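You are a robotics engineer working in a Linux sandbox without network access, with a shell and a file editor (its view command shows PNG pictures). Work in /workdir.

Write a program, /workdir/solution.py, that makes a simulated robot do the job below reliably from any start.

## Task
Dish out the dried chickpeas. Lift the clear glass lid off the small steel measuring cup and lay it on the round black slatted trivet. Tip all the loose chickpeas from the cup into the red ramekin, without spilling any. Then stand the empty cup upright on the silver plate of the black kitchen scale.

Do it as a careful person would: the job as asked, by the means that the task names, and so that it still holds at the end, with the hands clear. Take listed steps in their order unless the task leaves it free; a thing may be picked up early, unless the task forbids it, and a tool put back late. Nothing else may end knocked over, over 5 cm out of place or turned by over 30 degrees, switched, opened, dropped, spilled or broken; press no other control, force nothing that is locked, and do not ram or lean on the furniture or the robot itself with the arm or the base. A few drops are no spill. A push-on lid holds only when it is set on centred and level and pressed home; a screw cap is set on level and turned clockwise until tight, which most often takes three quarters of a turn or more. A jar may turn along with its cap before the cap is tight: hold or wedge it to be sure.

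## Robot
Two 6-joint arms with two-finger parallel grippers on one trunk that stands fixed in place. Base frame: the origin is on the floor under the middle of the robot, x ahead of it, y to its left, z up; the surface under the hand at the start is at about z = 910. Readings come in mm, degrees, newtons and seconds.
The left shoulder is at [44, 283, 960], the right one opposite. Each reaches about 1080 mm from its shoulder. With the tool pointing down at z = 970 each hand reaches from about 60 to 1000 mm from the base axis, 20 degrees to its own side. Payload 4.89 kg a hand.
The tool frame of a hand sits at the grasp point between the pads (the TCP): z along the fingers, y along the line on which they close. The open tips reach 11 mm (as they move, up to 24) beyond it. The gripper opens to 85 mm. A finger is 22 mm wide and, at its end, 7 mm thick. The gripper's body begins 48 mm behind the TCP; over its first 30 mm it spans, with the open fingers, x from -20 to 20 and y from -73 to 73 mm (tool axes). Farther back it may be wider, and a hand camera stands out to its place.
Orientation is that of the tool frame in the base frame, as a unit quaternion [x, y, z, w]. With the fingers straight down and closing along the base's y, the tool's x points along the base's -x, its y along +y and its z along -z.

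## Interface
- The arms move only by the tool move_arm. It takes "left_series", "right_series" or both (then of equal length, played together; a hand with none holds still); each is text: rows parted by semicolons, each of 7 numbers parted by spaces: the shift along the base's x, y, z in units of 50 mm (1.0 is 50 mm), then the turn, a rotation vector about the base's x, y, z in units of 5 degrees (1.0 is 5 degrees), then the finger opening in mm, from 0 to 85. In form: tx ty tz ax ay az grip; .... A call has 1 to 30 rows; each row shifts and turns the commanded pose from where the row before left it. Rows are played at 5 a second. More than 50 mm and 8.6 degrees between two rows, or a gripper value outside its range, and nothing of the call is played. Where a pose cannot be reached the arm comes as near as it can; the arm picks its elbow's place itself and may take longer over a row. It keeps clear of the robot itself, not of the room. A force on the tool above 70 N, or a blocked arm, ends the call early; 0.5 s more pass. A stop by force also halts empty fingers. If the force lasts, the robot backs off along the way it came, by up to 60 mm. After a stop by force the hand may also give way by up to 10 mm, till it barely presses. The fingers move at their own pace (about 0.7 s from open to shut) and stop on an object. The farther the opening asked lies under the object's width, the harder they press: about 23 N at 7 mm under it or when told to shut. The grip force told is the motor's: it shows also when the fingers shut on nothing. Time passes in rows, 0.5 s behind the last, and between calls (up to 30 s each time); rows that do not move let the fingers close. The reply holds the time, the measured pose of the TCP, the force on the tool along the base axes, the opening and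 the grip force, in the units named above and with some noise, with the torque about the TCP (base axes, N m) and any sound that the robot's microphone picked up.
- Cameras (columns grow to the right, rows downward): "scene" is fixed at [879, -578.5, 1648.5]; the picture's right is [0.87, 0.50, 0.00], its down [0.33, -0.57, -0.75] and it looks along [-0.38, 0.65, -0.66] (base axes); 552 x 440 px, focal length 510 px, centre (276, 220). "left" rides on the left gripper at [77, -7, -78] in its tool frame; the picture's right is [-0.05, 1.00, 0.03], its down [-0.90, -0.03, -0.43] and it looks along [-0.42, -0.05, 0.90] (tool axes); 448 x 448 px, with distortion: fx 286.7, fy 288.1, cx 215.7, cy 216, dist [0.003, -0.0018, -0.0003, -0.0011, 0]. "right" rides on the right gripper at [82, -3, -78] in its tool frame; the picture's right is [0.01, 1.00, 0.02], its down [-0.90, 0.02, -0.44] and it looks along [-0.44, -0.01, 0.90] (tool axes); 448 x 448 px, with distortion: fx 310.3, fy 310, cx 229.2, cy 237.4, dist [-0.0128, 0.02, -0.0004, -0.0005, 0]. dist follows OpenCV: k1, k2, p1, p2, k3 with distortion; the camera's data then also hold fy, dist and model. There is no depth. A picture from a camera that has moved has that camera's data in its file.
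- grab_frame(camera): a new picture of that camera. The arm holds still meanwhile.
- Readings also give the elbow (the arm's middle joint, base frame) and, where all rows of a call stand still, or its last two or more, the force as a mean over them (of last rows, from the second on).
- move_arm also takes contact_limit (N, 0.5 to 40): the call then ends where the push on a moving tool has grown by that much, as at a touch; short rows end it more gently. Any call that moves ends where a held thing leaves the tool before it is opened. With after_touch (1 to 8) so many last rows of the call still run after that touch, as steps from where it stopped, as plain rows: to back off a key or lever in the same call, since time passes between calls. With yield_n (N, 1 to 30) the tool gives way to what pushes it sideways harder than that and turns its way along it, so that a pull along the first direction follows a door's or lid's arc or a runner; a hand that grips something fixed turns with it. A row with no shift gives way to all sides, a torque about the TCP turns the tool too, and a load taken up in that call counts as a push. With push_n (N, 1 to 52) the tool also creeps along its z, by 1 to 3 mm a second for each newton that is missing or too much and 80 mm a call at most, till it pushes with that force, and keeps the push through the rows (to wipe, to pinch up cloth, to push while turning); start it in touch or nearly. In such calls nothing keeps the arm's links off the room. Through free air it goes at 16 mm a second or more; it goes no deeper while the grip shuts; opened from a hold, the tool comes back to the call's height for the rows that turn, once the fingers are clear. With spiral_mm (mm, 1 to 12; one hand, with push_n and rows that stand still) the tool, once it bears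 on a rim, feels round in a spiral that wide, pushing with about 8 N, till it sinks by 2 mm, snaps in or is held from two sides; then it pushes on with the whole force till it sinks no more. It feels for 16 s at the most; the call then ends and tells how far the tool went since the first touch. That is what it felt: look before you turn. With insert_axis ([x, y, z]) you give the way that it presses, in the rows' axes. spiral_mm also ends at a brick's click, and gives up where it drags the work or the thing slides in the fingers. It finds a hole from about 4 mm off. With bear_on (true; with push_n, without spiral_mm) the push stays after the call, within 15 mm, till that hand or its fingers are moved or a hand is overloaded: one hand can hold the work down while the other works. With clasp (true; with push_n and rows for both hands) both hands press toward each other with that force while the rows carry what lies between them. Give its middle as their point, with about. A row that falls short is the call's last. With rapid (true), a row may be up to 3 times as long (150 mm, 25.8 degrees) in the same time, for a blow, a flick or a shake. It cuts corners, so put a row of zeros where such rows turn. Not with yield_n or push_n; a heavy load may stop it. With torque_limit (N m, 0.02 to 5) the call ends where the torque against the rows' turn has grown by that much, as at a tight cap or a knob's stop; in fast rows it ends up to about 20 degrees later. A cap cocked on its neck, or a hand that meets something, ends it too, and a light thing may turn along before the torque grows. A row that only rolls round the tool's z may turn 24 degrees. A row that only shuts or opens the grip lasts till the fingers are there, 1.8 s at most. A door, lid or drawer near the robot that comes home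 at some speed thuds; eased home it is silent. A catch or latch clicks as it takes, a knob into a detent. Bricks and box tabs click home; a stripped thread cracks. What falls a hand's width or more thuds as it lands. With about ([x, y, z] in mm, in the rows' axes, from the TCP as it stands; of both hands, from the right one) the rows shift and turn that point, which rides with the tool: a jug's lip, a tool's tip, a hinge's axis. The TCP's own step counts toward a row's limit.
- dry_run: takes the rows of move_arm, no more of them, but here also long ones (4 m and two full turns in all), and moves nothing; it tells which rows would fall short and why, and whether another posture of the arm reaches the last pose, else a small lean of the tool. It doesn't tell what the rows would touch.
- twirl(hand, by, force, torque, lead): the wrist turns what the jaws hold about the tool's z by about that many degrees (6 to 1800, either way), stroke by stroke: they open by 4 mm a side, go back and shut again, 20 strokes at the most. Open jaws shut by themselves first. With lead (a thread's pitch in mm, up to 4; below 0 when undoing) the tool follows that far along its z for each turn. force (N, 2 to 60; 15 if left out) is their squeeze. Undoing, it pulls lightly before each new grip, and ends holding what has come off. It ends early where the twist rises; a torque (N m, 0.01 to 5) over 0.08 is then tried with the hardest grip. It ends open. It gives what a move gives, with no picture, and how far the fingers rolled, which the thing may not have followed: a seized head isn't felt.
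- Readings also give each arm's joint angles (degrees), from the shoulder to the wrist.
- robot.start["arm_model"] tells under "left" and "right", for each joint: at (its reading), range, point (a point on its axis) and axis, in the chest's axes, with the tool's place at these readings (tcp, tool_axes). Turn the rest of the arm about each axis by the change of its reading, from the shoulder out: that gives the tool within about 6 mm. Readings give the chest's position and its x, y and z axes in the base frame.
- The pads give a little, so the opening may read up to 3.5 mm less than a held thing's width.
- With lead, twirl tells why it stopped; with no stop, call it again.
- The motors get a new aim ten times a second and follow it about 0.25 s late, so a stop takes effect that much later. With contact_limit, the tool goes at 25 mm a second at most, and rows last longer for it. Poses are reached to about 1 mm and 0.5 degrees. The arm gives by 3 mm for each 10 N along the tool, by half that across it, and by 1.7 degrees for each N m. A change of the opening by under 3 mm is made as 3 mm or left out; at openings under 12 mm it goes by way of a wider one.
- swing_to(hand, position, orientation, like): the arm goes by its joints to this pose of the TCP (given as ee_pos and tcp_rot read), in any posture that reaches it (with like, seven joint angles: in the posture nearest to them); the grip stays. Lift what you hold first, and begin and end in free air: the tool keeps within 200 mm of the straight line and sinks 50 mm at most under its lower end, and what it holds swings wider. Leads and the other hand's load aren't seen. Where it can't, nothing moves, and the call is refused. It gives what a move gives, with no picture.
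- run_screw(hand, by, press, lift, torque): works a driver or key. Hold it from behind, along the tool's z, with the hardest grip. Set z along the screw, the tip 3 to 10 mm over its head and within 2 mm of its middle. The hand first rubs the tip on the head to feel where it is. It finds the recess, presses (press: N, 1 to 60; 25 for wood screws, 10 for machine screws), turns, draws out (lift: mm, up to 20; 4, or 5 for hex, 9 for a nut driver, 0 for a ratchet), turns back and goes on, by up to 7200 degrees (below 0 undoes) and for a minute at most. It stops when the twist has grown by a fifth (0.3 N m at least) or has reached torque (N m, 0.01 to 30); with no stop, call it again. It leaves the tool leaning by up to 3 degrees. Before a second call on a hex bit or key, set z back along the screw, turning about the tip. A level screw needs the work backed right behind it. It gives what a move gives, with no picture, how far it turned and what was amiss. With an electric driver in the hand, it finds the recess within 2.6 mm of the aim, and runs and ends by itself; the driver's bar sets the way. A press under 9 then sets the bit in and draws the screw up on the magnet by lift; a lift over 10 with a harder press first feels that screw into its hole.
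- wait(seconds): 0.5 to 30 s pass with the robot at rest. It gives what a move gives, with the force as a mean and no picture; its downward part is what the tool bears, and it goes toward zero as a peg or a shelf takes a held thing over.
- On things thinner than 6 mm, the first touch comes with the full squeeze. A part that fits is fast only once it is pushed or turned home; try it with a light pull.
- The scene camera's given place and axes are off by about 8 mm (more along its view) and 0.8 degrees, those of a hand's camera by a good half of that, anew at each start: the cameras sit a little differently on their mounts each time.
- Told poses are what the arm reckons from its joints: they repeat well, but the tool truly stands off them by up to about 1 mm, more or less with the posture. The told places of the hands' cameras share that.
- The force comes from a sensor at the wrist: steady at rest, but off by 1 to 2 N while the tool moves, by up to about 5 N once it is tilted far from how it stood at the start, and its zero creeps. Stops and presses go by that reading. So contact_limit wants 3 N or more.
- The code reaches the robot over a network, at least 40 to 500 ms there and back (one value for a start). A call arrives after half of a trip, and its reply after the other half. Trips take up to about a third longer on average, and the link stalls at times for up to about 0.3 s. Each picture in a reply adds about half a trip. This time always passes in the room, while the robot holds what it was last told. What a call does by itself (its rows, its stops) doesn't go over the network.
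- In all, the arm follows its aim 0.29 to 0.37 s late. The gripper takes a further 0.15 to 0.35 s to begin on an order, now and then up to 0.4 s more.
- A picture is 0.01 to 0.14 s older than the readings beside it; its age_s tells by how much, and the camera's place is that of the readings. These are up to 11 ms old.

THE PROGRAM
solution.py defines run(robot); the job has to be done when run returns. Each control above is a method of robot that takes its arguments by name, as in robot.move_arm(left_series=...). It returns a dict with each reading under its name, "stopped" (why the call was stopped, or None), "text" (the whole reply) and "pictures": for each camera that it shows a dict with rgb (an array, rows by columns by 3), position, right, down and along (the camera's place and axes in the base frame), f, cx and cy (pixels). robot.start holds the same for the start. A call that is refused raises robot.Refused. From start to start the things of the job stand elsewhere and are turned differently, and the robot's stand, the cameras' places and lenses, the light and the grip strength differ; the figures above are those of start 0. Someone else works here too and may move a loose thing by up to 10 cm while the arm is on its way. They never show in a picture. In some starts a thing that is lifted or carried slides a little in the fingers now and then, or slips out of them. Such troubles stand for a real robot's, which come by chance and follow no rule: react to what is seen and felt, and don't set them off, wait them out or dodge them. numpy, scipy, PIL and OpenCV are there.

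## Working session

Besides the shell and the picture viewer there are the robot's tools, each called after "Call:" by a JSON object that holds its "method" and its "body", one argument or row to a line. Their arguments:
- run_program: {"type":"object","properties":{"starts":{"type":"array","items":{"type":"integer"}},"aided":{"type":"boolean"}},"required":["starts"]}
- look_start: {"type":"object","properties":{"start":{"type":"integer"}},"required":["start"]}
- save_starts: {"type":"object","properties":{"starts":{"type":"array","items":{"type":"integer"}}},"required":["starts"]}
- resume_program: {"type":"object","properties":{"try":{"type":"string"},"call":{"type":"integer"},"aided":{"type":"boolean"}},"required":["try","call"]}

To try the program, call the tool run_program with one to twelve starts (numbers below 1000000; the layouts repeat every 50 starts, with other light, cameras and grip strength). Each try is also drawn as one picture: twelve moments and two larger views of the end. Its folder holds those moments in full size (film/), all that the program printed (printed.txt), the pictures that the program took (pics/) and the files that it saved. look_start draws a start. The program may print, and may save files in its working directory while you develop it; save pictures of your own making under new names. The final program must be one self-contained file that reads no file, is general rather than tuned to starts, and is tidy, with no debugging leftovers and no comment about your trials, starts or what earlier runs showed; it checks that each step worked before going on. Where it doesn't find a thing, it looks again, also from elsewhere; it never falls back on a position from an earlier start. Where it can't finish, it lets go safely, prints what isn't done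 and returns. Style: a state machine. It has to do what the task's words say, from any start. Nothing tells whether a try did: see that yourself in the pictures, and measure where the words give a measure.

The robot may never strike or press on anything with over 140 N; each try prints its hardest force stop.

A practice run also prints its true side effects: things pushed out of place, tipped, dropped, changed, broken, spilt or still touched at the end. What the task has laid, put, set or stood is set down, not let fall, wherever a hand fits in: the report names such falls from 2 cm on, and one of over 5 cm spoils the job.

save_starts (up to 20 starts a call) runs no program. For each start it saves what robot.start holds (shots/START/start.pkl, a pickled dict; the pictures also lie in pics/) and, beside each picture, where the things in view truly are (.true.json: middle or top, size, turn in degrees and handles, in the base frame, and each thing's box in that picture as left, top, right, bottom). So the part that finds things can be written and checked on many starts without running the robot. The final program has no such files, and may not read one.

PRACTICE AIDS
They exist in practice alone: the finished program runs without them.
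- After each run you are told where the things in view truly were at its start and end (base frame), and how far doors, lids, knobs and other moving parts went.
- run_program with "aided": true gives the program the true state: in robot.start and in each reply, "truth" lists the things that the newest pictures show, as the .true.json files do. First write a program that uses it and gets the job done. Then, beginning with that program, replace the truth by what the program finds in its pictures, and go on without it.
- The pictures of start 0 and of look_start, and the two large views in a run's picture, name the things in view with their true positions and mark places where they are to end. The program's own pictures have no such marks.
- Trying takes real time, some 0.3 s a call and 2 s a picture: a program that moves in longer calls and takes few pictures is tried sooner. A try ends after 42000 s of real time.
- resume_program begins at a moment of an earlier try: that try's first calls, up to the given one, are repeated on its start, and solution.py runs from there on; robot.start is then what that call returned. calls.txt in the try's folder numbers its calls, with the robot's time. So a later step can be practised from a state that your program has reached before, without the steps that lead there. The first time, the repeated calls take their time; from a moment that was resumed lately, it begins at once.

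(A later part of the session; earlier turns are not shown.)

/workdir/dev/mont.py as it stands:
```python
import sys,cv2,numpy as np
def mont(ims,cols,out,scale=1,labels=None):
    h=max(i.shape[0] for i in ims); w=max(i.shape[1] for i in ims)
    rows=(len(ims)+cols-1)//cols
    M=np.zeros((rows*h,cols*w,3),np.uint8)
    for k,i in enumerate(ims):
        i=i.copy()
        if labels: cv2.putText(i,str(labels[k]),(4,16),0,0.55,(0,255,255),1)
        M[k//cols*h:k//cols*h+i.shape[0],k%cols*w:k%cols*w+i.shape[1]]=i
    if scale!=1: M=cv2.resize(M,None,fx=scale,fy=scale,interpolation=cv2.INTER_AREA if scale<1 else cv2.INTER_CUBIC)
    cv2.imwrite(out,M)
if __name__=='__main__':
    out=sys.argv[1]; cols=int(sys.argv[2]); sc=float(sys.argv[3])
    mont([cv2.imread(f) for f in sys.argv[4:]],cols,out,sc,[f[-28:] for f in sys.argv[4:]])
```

View /workdir/v/a.png

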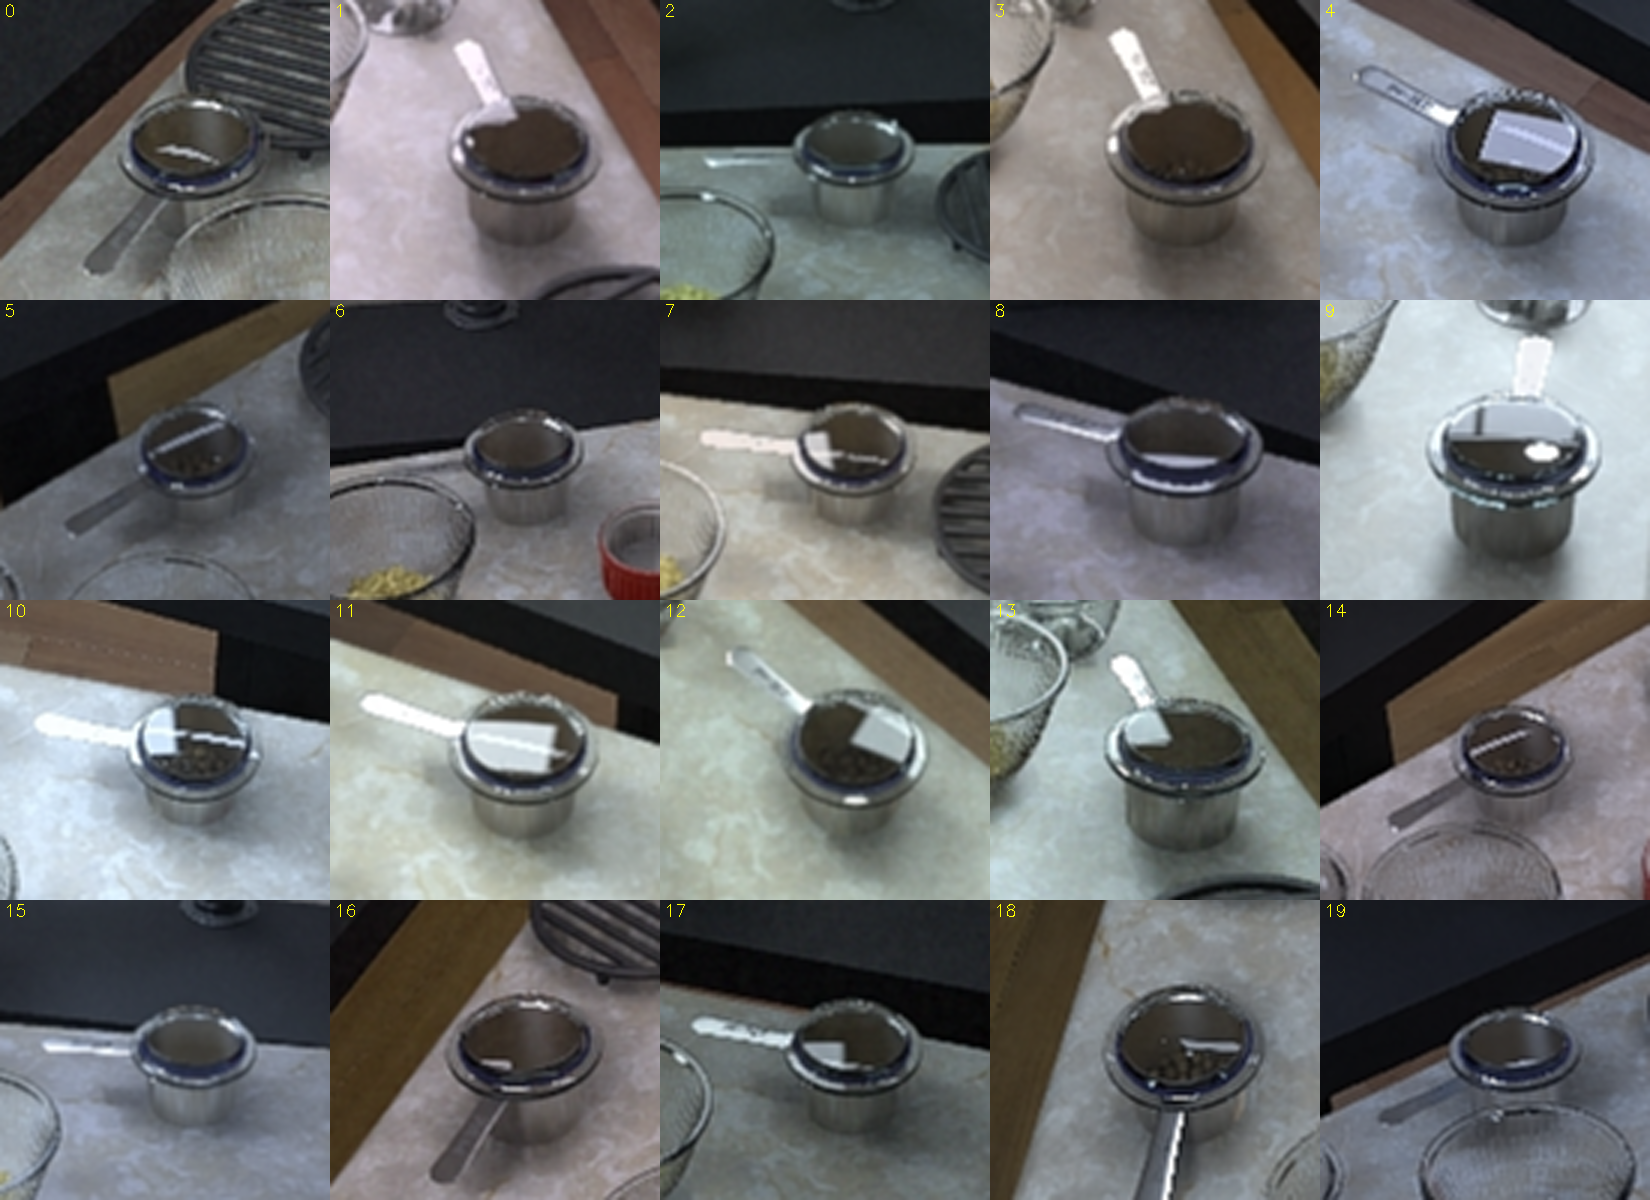

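View /workdir/v/b.png

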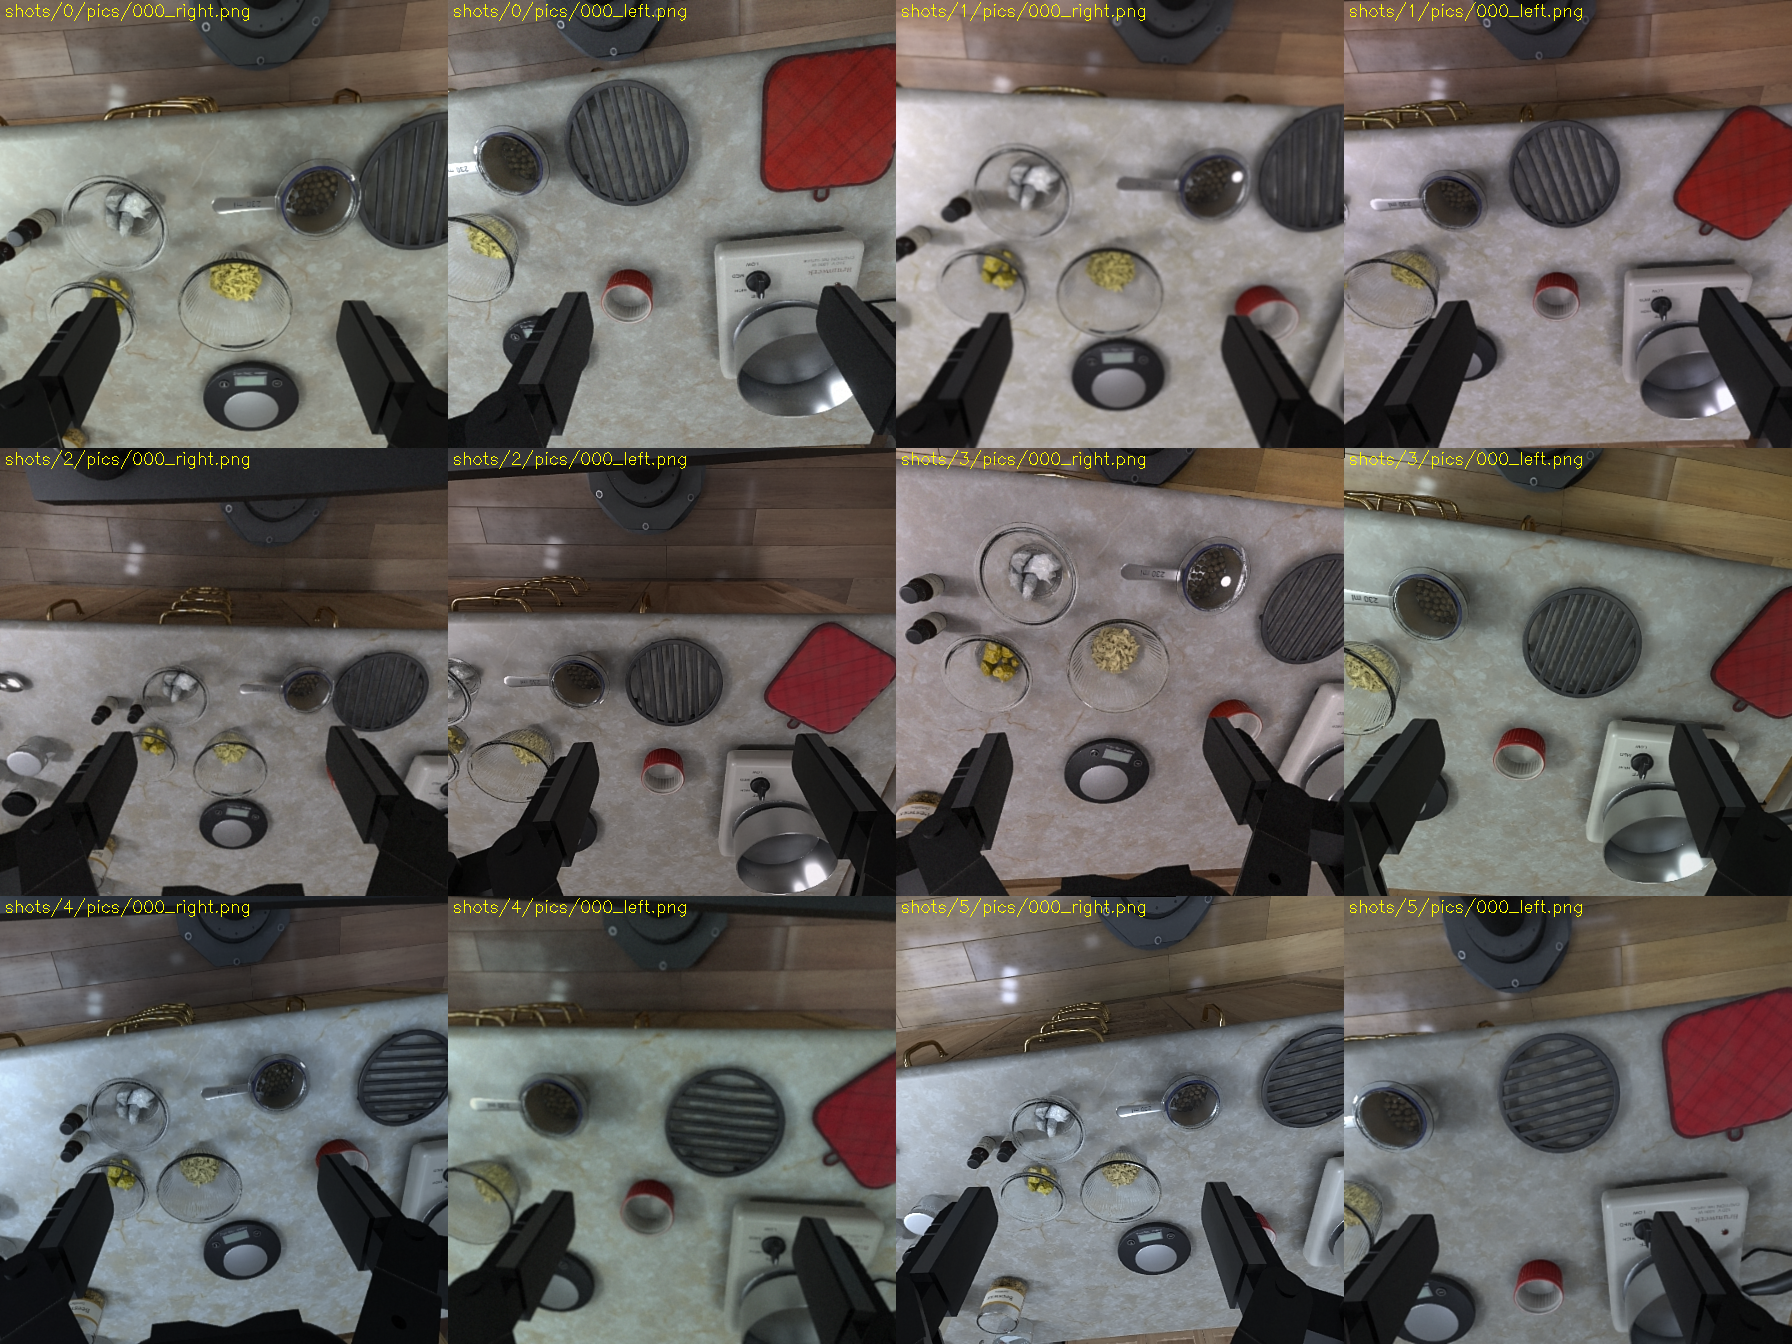

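```bash
cd /workdir; cat > dev/lib0.py <<'E'
import numpy as np, cv2, pickle, json
from scipy.spatial.transform import Rotation as Rot
DOWN = np.array([[-1.,0,0],[0,1,0],[0,0,-1]])
def rz(a): return Rot.from_euler('z',a,degrees=True).as_matrix()
def ry(a): return Rot.from_euler('y',a,degrees=True).as_matrix()
def rx(a): return Rot.from_euler('x',a,degrees=True).as_matrix()
class Arm:
    def __init__(s,robot,name):
        s.robot,s.name=robot,name; s.take(robot.start); s.p,s.R=s.mp.copy(),s.mR.copy(); s.grip=min(85,s.gap)
    def take(s,r):
        n=s.name; s.r=r; s.mp=np.array(r[n+'_ee_pos'],float); s.mR=Rot.from_quat(r[n+'_tcp_rot']).as_matrix()
        s.gap=r[n+'_finger_gap']; s.F=np.array(r[n+'_force']); s.T=np.array(r[n+'_wrist_torque'])
    def rows(s,p,R,grip,step=40,turn=7):
        d=np.asarray(p)-s.p; w=np.degrees(Rot.from_matrix(R@s.R.T).as_rotvec())
        n=max(1,int(np.ceil(max(np.linalg.norm(d)/step,np.linalg.norm(w)/turn))))
        return [list(d/n/50)+list(w/n/5)+[grip]]*n
    def go(s,p=None,R=None,grip=None,step=40,turn=7,still=0,**kw):
        p=s.p if p is None else np.asarray(p,float); R=s.R if R is None else R; grip=s.grip if grip is None else grip
        rows=s.rows(p,R,grip,step,turn)+[[0]*6+[grip]]*still
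        s.grip=grip
        for i in range(0,len(rows),30):
            r=s.robot.move_arm(**{s.name+'_series':';'.join(' '.join('%.5f'%v for v in x) for x in rows[i:i+30])},**kw)
            s.take(r)
            if r['stopped']: break
        print(s.name,'t',r['clock'],'aim',np.round(p,1),'err',np.round(s.mp-p,1),np.round(np.degrees(Rot.from_matrix(s.mR@R.T).as_rotvec()),1),'gap',s.gap,r[s.name+'_finger_force'],'F',s.F,'T',s.T,r['stopped'],list(r.get('pictures',{})),r[s.name+'_joint angles'])
        if r['stopped']: s.p,s.R=s.mp.copy(),s.mR.copy(); print(r['text'])
        else: s.p,s.R=p.copy(),R.copy()
        return r
def truth(r):
    T={}
    for t in r['truth'] if isinstance(r['truth'],list) else r['truth']['things']:
        T[t['name']+('T' if 'top' in t else '')]=t
    return T
E
cat dev/lib0.py > solution.py; cat >> solution.py <<'E'
def run(robot):
    print(type(robot.start['truth']), str(robot.start['truth'])[:300])
    T=truth(robot.start); lid=np.array(T['glass jar lid']['centre'])
    L=Arm(robot,'left'); Rr=Arm(robot,'right')
    r=Rr.go([380,-350,1250]); print(r['text']); print(r.keys())
    R=rz(-90)@ry(-45)@DOWN
    L.go(lid+[0,100,150],R)
    L.go(lid+[0,85,8],R,still=2); r=robot.grab_frame(camera='left'); print(r['text'])
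    L.go(lid+[0,85,-10],R,still=2); robot.grab_frame(camera='left')
    L.go(lid+[0,85,45],R)
    L.go(lid+[0,0,45],R,still=2); robot.grab_frame(camera='left')
    L.go(lid+[0,0,60],DOWN,still=2); robot.grab_frame(camera='left')
    L.go(lid+[0,0,120],DOWN,still=2); robot.grab_frame(camera='left')
    L.go(lid+[40,0,60],ry(26)@DOWN,still=2); robot.grab_frame(camera='left')
    L.go(lid+[40,-60,60],ry(26)@DOWN,still=2); robot.grab_frame(camera='left')
    L.go(lid+[-20,-60,100],ry(-40)@DOWN)
    L.go(lid+[-60,-80,0],ry(-40)@DOWN,still=2); robot.grab_frame(camera='left')
    L.go(lid+[-60,-80,150],ry(-40)@DOWN)
    ram=np.array(T['ramekin']['centre'])
    L.go(ram+[40,0,150],ry(26)@DOWN,still=2)
    L.go(ram+[40,0,70],ry(26)@DOWN,still=2); robot.grab_frame(camera='left')
    L.go(ram+[-60,0,70],ry(-40)@DOWN,still=2); robot.grab_frame(camera='left')
    print(robot.dry_run(left_series='10 0 0 0 0 0 85; 10 0 0 0 0 0 85'))
E
```

```text
(no output)
```

Call:
{"method": "run_program", "body": {
  "starts": [0],
  "aided": true
}}

```text
start 0: the program ran to its end; ended at 42 s after 27 calls; force stops 0; side effects: none; picture: runs/002_start0/film.png
truly, at the start (base frame, mm): glass jar lid middle [420.0, 16.0, 971.0], turned -86.0 degrees; trivet top [414.0, 167.0, 928.0], turned -171.0 degrees; measuring cup middle [423.0, -26.0, 936.0], turned -86.0 degrees; ramekin middle [676.0, 144.0, 933.0], turned 147.0 degrees; scale plate top [848.0, -45.0, 930.0], turned -87.0 degrees; coconut oil bowl middle [451.0, -222.0, 944.0], turned -86.0 degrees; ribbed glass bowl middle [554.0, -79.0, 955.0], turned -42.0 degrees; coconut oil lump middle [440.0, -210.0, 923.0]; coconut oil lump middle [437.0, -243.0, 921.0]; trivet middle [414.0, 167.0, 919.0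], turned -171.0 degrees; coconut oil lump middle [475.0, -231.0, 923.0]; coconut oil lump middle [465.0, -247.0, 922.0]; lavender bottle cap middle [466.0, -346.0, 971.0], turned -124.0 degrees; hot plate dial middle [621.0, 361.0, 978.0], turned to 0.0 degrees (shut 0.0, open 165.0); lavender oil bottle middle [466.0, -346.0, 942.0], turned -124.0 degrees; shea butter bowl middle [594.0, -278.0, 944.0], turned -76.0 degrees
truly, at the end (base frame, mm): glass jar lid middle [420.0, 16.0, 971.0], turned -86.0 degrees; trivet top [414.0, 167.0, 928.0], turned -171.0 degrees; measuring cup middle [423.0, -26.0, 936.0], turned -86.0 degrees; ramekin middle [676.0, 144.0, 933.0], turned 147.0 degrees; scale plate top [848.0, -45.0, 930.0], turned -87.0 degrees; hot plate dial middle [621.0, 361.0, 978.0], turned to 0.0 degrees (shut 0.0, open 165.0); trivet middle [414.0, 167.0, 919.0], turned -171.0 degrees; scale power button middle [771.0, -1.0, 930.0], slid to -0.0 (shut 0.0, open 2.0); ribbed glass bowl middle [554.0, -79.0, 955.0], turned -42.0 degrees; lavender bottle cap middle [466.0, -346.0, 971.0], turned -124.0 degrees; kitchen scale middle [826.0, -46.0, 920.0], turned -87.0 degrees; electric hot plate middle [711.0, 417.0, 946.0], turned -86.0 degrees; scale tare button middle [776.0, -95.0, 930.0], slid to -0.0 (shut 0.0, open 2.0); tea tree bottle cap middle [500.0, -391.0, 971.0], turned -70.0 degrees; shallow saucepan middle [701.0, 474.0, 1027.0], turned 134.0 degrees; lavender oil bottle middle [466.0, -346.0, 942.0], turned -124.0 degrees
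truly, parts that move: hot plate dial turns from 0 (shut) to 165 (open) degrees: 0 at the start, 0 to 0 on the way, 0 at the end; scale power button slides from 0 (shut) to 2 (open) mm: -0 at the start, -0 to -0 on the way, -0 at the end; scale tare button slides from 0 (shut) to 2 (open) mm: -0 at the start, -0 to -0 on the way, -0 at the end
es the last pose from here)', 'truth': [{'name': 'glass jar lid', 'centre': [420.0, 16.0, 971.0], 'size': [101.0, 101.0, 17.0], 'yaw': -86.0, 'tilt': 0, 'foot_top_z': [962.0, 979.0]}, {'name': 'trivet', 'top': [414.0, 167.0, 928.0], 'size': [122.0, 122.0], 'yaw': -171.0}, {'name': 'measuring cup', 'centre': [423.0, -26.0, 936.0], 'size': [165.0, 78.0, 52.0], 'yaw': -86.0, 'tilt': 0, 'foot_top_z': [910.0, 962.0], 'handles': [[426.0, -74.0, 960.0]]}, {'name': 'ramekin', 'centre': [676.0, 144.0, 933.0], 'size': [90.0, 88.0, 46.0], 'yaw': 147.0, 'tilt': 0, 'foot_top_z': [910.0, 956.0]}, {'name': 'scale plate', 'top': [848.0, -45.0, 930.0], 'size': [100.0, 100.0], 'yaw': -87.0}, {'name': 'hot plate dial', 'centre': [621.0, 361.0, 978.0], 'handles': [[621.0, 361.0, 985.0]], 'moves': 'turns', 'axis': [0.0, 0.0, -1.0], 'pivot': [621.0, 361.0, 969.0], 'now': 0.0, 'shut_open': [0.0, 165.0]}, {'name': 'trivet', 'centre': [414.0, 167.0, 919.0], 'size': [180.0, 180.0, 18.0], 'yaw': -171.0, 'tilt': 0, 'foot_top_z': [910.0, 928.0]}, {'name': 'scale power button', 'centre': [771.0, -1.0, 930.0], 'handles': [[771.0, -1.0, 931.0]], 'moves': 'slides', 'axis': [0.0, 0.0, -1.0], 'now': -0.0, 'shut_open': [0.0, 2.0]}, {'name': 'ribbed glass bowl', 'centre': [554.0, -79.0, 955.0], 'size': [144.0, 144.0, 90.0], 'yaw': -42.0, 'tilt': 0, 'foot_top_z': [910.0, 1000.0]}, {'name': 'lavender bottle cap', 'centre': [466.0, -346.0, 971.0], 'size': [22.0, 22.0, 18.0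], 'yaw': -124.0, 'tilt': 0, 'foot_top_z': [962.0, 980.0]}, {'name': 'kitchen scale', 'centre': [826.0, -46.0, 920.0], 'size': [180.0, 180.0, 20.0], 'yaw': -87.0, 'tilt': 0, 'foot_top_z': [910.0, 930.0]}, {'name': 'electric hot plate', 'centre': [711.0, 417.0, 946.0], 'size': [224.0, 295.0, 72.0], 'yaw': -86.0, 'tilt': 0, 'foot_top_z': [910.0, 982.0]}, {'name': 'scale tare button', 'centre': [776.0, -95.0, 930.0], 'handles': [[776.0, -95.0, 931.0]], 'moves': 'slides', 'axis': [0.0, 0.0, -1.0], 'now': -0.0, 'shut_open': [0.0, 2.0]}, {'name': 'tea tree bottle cap', 'centre': [500.0, -391.0, 971.0], 'size': [22.0, 22.0, 18.0], 'yaw': -70.0, 'tilt': 0, 'foot_top_z': [962.0, 980.0]}, {'name': 'shallow saucepan', 'centre': [701.0, 474.0, 1027.0], 'size': [348.0, 196.0, 90.0], 'yaw': 134.0, 'tilt': 0, 'foot_top_z': [982.0, 1073.0], 'handles': [[622.0, 557.0, 1054.0]]}, {'name': 'lavender oil bottle', 'centre': [466.0, -346.0, 942.0], 'size': [29.0, 29.0, 64.0], 'yaw': -124.0, 'tilt': 0, 'foot_top_z': [910.0, 974.0]}], 'pictures': {}}
```

```bash
cd /workdir; cut -c1-400 runs/002_start0/printed.txt | head -90; ls runs/002_start0 runs/002_start0/pics; cat runs/002_start0/calls.txt | cut -c1-150 | head -5; python3 dev/mont.py v/a.png 3 1.3 runs/002_start0/pics/0[0-9][1-9]_left.png runs/002_start0/pics/0[1-9]0_left.png
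```

```text
<class 'list'> [{'name': 'glass jar lid', 'centre': [420.0, 16.0, 971.0], 'size': [101.0, 101.0, 17.0], 'yaw': -86.0, 'tilt': 0, 'foot_top_z': [962.0, 979.0]}, {'name': 'trivet', 'top': [414.0, 167.0, 928.0], 'size': [122.0, 122.0], 'yaw': -171.0}, {'name': 'measuring cup', 'centre': [423.0, -26.0, 936.0], 'size':
right t 2.1 aim [ 380. -350. 1250.] err [ 0.  -0.4  0.2] [ 0.2 -0.1 -0. ] gap 85.3 0.0 F [-0.1  0.6  0. ] T [-0.08  0.    0.  ] None [] [-12.3, -23.3, 0.0, 92.1, 68.8, 89.5, -12.3]
clock: 2.1
left_ee_pos: [405.7, 244.9, 1269.0]
left_tcp_rot: [0.0, 1.0, -0.001, 0.0]
left_force: [-0.1, 0.4, 0.2]
left_wrist_torque: [-0.07, 0.0, 0.0]
left_finger_gap: 85.3
left_finger_force: 0.1
left_joint angles: [6.6, -14.1, 0.0, 83.4, 69.3, 89.9, 6.6]
left_elbow: [-43.0, 424.9, 1372.0]
right_ee_pos: [380.0, -350.4, 1250.2]
right_tcp_rot: [0.0, 1.0, 0.004, 0.001]
right_force: [-0.1, 0.6, 0.0]
right_wrist_torque: [-0.08, 0.0, 0.0]
right_finger_gap: 85.3
right_finger_force: 0.0
right_joint angles: [-12.3, -23.3, 0.0, 92.1, 68.8, 89.5, -12.3]
right_elbow: [-102.9, -376.9, 1350.1]
right joints allow a turn about the tool's z of: [180.0, -160.0]
chest position: [-0.2, 0.1, 960.1]
chest axes: [[1.0, 0.0, 0.0001], [0.0, 1.0, 0.0], [-0.0001, 0.0, 1.0]]
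dict_keys(['stopped', 'text', 'clock', 'left_ee_pos', 'left_tcp_rot', 'left_force', 'left_wrist_torque', 'left_finger_gap', 'left_finger_force', 'left_joint angles', 'left_elbow', 'right_ee_pos', 'right_tcp_rot', 'right_force', 'right_wrist_torque', 'right_finger_gap', 'right_finger_force', 'right_joint angles', 'right_elbow', "right joints allow a turn about the tool's z of", 'chest position', 'c
left t 6.0 aim [ 420.  116. 1121.] err [-1.  -0.4 -0.5] [-0.1 -0.1  0.1] gap 85.3 0.1 F [-3.3 -2.2  1.5] T [ 0.32 -0.37  0.28] None [] [-0.2, -17.4, 0.0, 118.3, 101.0, 44.9, -90.2]
left t 8.1 aim [420. 101. 979.] err [-1.1 -0.1 -0.6] [-0.1 -0.1  0.2] gap 85.3 0.1 F [-3.2 -2.5  1.6] T [ 0.38 -0.36  0.28] None [] [2.2, -6.6, 0.0, 133.8, 129.6, 44.9, -86.7]
taken
left t 9.9 aim [420. 101. 961.] err [-0.9 -0.1 -0.5] [-0.1 -0.1  0.2] gap 85.3 0.0 F [-3.3 -2.2  1.8] T [ 0.36 -0.36  0.28] None [] [2.2, -4.4, 0.0, 135.3, 133.3, 44.9, -86.7]
left t 11.7 aim [ 420.  101. 1016.] err [-0.8  0.1 -0.5] [-0.  -0.   0.2] gap 85.3 0.1 F [-3.  -2.   1.2] T [ 0.28 -0.33  0.24] None [] [2.2, -10.3, 0.0, 130.3, 122.4, 45.0, -86.6]
left t 13.6 aim [ 420.   16. 1016.] err [-0.6 -0.5 -0.7] [-0.1 -0.1  0.2] gap 85.3 0.1 F [-3.5 -1.9  1.1] T [ 0.26 -0.39  0.3 ] None [] [14.8, -1.7, 0.0, 126.5, 139.4, 46.8, -69.3]
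left t 18.2 aim [ 420.   16. 1031.] err [-0.4 -0.5 -0.5] [ 0.3  0.  -0.2] gap 85.3 0.0 F [-0.6  0.2 -0.3] T [-0.04 -0.07  0.  ] None [] [34.2, 6.6, 0.0, 99.6, 106.0, 90.3, 33.9]
left t 20.3 aim [ 420.   16. 1091.] err [-0.6 -0.1 -0.5] [-0.1  0.2  0.2] gap 85.3 0.0 F [-0.2  0.3 -0.1] T [-0.05 -0.02 -0.01] None [] [33.9, 4.8, 0.0, 92.7, 97.4, 89.8, 34.2]
left t 22.8 aim [ 460.   16. 1031.] err [-0.5 -0.4 -0.5] [0.1 0.1 0.1] gap 85.3 0.0 F [ 0.3  0.8 -1.1] T [-0.12  0.15  0.02] None [] [26.8, 21.6, 0.0, 78.3, 76.2, 78.7, 24.5]
left t 25.0 aim [ 460.  -44. 1031.] err [-0.7 -0.9 -1. ] [0.2 0.  0.1] gap 85.3 0.0 F [ 0.8  0.8 -1.6] T [-0.12  0.26  0.02] None [] [31.4, 27.1, 0.0, 70.6, 74.9, 76.9, 28.9]
left t 28.2 aim [ 400.  -44. 1071.] err [-0.8  0.1 -0.9] [ 0.3  0.1 -0. ] gap 85.3 0.1 F [-2.  -0.8  2.8] T [0.1  0.01 0.16] None [] [52.8, 5.4, 0.0, 110.7, 142.7, 120.8, 45.3]
left t 30.0 aim [360. -64. 971.] err [-0.8 -0.7 -0.5] [ 0.3  0.1 -0. ] gap 85.3 0.0 F [-2.4 -0.6  2.9] T [ 0.08 -0.04  0.14] None [] [58.1, 13.7, 0.0, 117.2, 154.5, 123.1, 51.0]
left t 32.1 aim [ 360.  -64. 1121.] err [-0.9 -0.5 -0.4] [ 0.3  0.2 -0. ] gap 85.3 0.0 F [-2.3 -1.1  2.5] T [ 0.12 -0.07  0.17] None [] [58.1, 3.0, 0.0, 104.4, 131.0, 123.0, 50.9]
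left t 35.5 aim [ 716.  144. 1083.] err [ 0.1 -0.7 -0.8] [ 0.1  0.1 -0.1] gap 85.3 0.0 F [ 0.4  1.  -1.6] T [-0.15  0.19  0.02] None [] [10.5, 53.0, 0.0, 18.1, 45.4, 85.6, 9.4]
left t 37.2 aim [ 716.  144. 1003.] err [-0.2 -0.3 -1. ] [ 0.2  0.1 -0.1] gap 85.3 0.2 F [ 0.8  1.1 -1.1] T [-0.17  0.21  0.03] None [] [10.5, 48.5, 0.0, 38.3, 61.1, 85.6, 9.4]
left t 40.8 aim [ 616.  144. 1003.] err [ 0.1 -0.7 -0.8] [ 0.   0.2 -0.1] gap 85.3 0.0 F [-1.5 -0.8  2.5] T [0.11 0.03 0.16] None [] [18.6, 11.9, 0.0, 117.6, 167.8, 101.8, 14.4]
{'stopped': None, 'text': 'left hand would fall short: row 1, 2 (row 1: joint 3 at its end (1 is at the shoulder); short by 57.0 mm and 0.0 degrees; no clear posture reaches the last pose from here)', 'left hand would fall short': 'row 1, 2 (row 1: joint 3 at its end (1 is at the shoulder); short by 57.0 mm and 0.0 degrees; no clear posture reaches the last pose from here)', 'truth': [{'name': 'gl
runs/002_start0:
calls.txt
film
film.png
pics
printed.txt
solution.py

runs/002_start0/pics:
000_left.json
000_left.png
000_right.json
000_right.png
000_scene.json
000_scene.png
005_left.json
005_left.png
007_left.json
007_left.png
011_left.json
011_left.png
014_left.json
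014_left.png
016_left.json
016_left.png
018_left.json
018_left.png
021_left.json
021_left.png
025_left.json
025_left.png
030_left.json
030_left.png
033_left.json
033_left.png
1 2.1 s move_arm
2 6.0 s move_arm
3 8.1 s move_arm
4 8.4 s grab_frame
5 9.9 s move_arm
```

View /workdir/v/a.png

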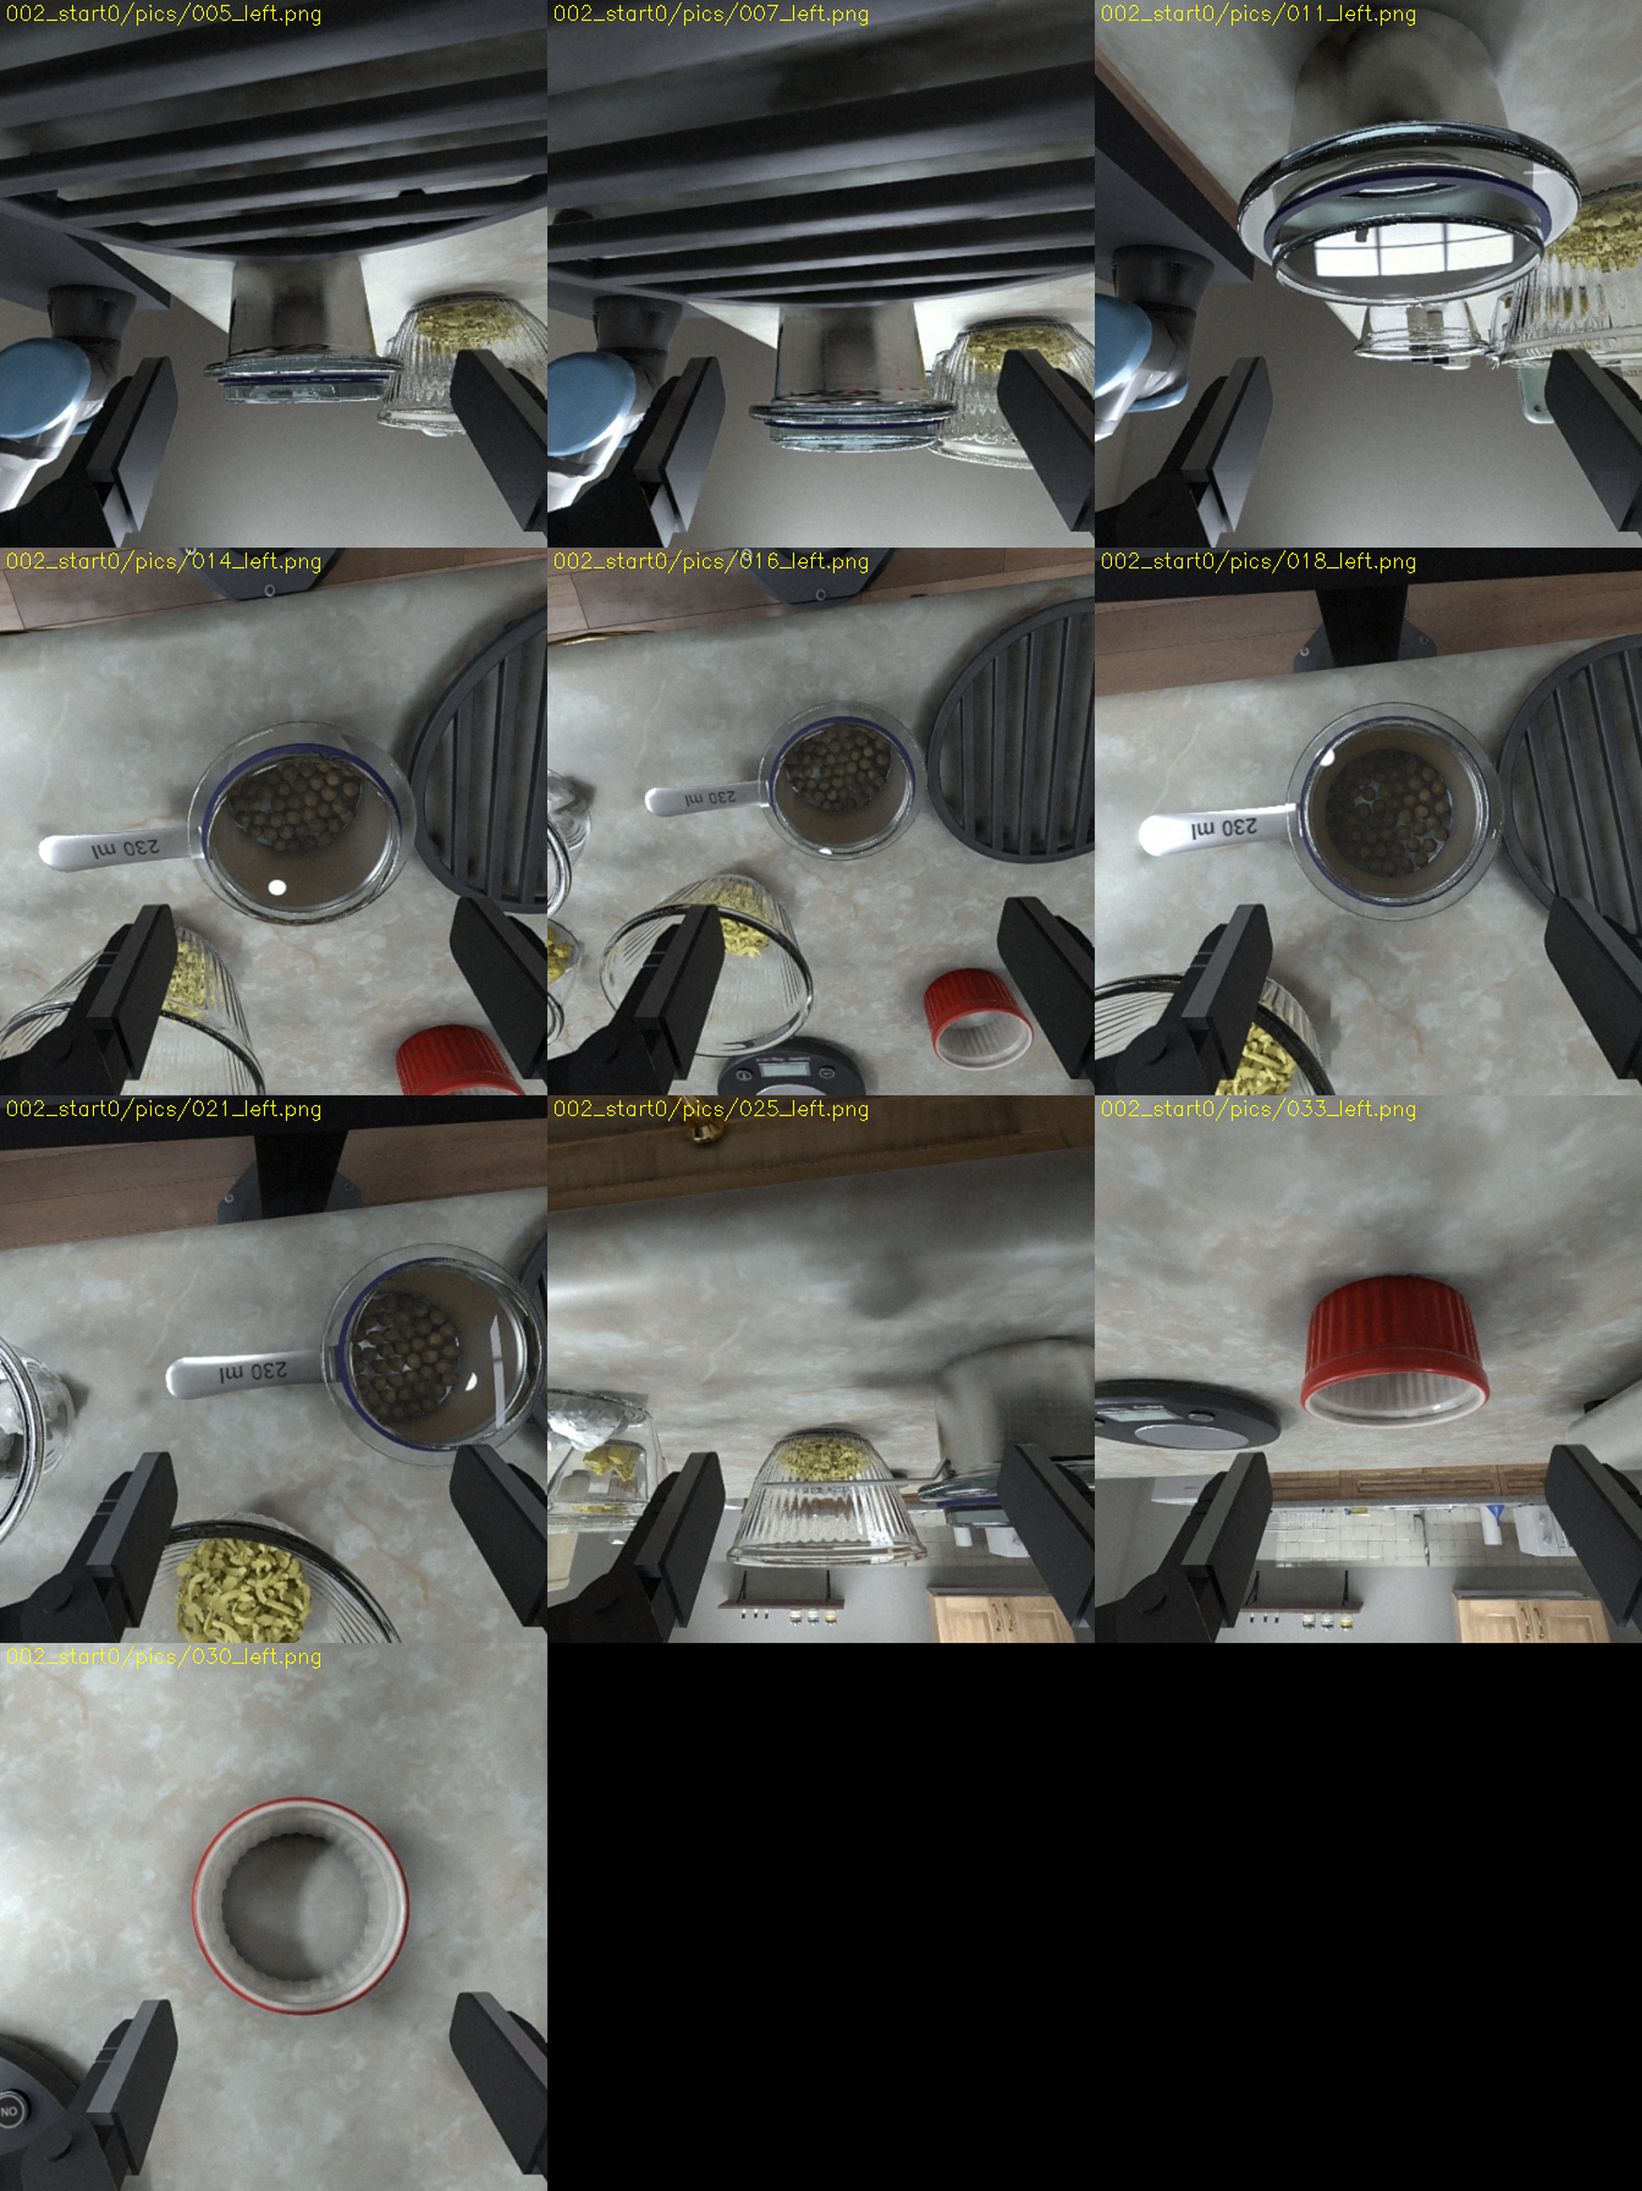

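```bash
cd /workdir; cat > dev/cam0.py <<'E'
import json,cv2,numpy as np
class Cam:
    def __init__(s,path):
        d=json.load(open(path+'.json')); s.im=cv2.imread(path+'.png')
        s.p=np.array(d['position']); s.R=np.array([d['right'],d['down'],d['along']])
        s.K=np.array([[d['f'],0,d['cx']],[0,d.get('fy',d['f']),d['cy']],[0,0,1]]); s.d=np.array(d.get('dist',[0]*5),float)
    def proj(s,P):
        P=np.asarray(P,float); q=(P.reshape(-1,3)-s.p)@s.R.T
        return cv2.projectPoints(q,np.zeros(3),np.zeros(3),s.K,s.d)[0].reshape(P.shape[:-1]+(2,))
    def plane(s,o,u,v,w,h,k):
        a,b=np.meshgrid((np.arange(w*k)/k-w/2),(np.arange(h*k)/k-h/2))
        P=np.array(o)+a[...,None]*np.array(u)+b[...,None]*np.array(v)
        q=s.proj(P).astype(np.float32)
        return cv2.remap(s.im,q[...,0],q[...,1],cv2.INTER_CUBIC)
E
python3 - <<'E'
import sys; sys.path.insert(0,'dev')
from cam0 import *; from mont import mont
def ticks(im,k):
    h,w=im.shape[:2]
    for i in range(0,w,10*k): cv2.line(im,(i,0),(i,12),(0,255,0),1); cv2.line(im,(i,h-12),(i,h),(0,255,0),1)
    for i in range(0,h,10*k): cv2.line(im,(0,i),(12,i),(0,255,0),1)
    for i in range(0,w,10*k):
        for j in range(0,h,10*k): cv2.circle(im,(i,j),1,(0,255,0),-1)
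    return im
P='runs/002_start0/pics/'
k=6
a=[ticks(Cam(P+n+'_left').plane([420,16,950],[1,0,0],[0,0,-1],120,100,k),k) for n in ['005','007']]
a.append(ticks(Cam(P+'018_left').plane([420,16,979],[0,1,0],[1,0,0],120,100,k),k))
a.append(cv2.resize(cv2.imread(P+'011_left.png')[40:290,105:405][::-1,::-1],(720,600),interpolation=cv2.INTER_CUBIC))
a.append(ticks(Cam(P+'025_left').plane([425,-60,950],[0.07,-1,0],[0,0,-1],120,100,k),k))
a.append(ticks(Cam(P+'014_left').plane([420,16,979],[0,1,0],[1,0,0],120,100,k),k))
mont(a,2,'v/a.png')
E
```

```text
(no output)
```

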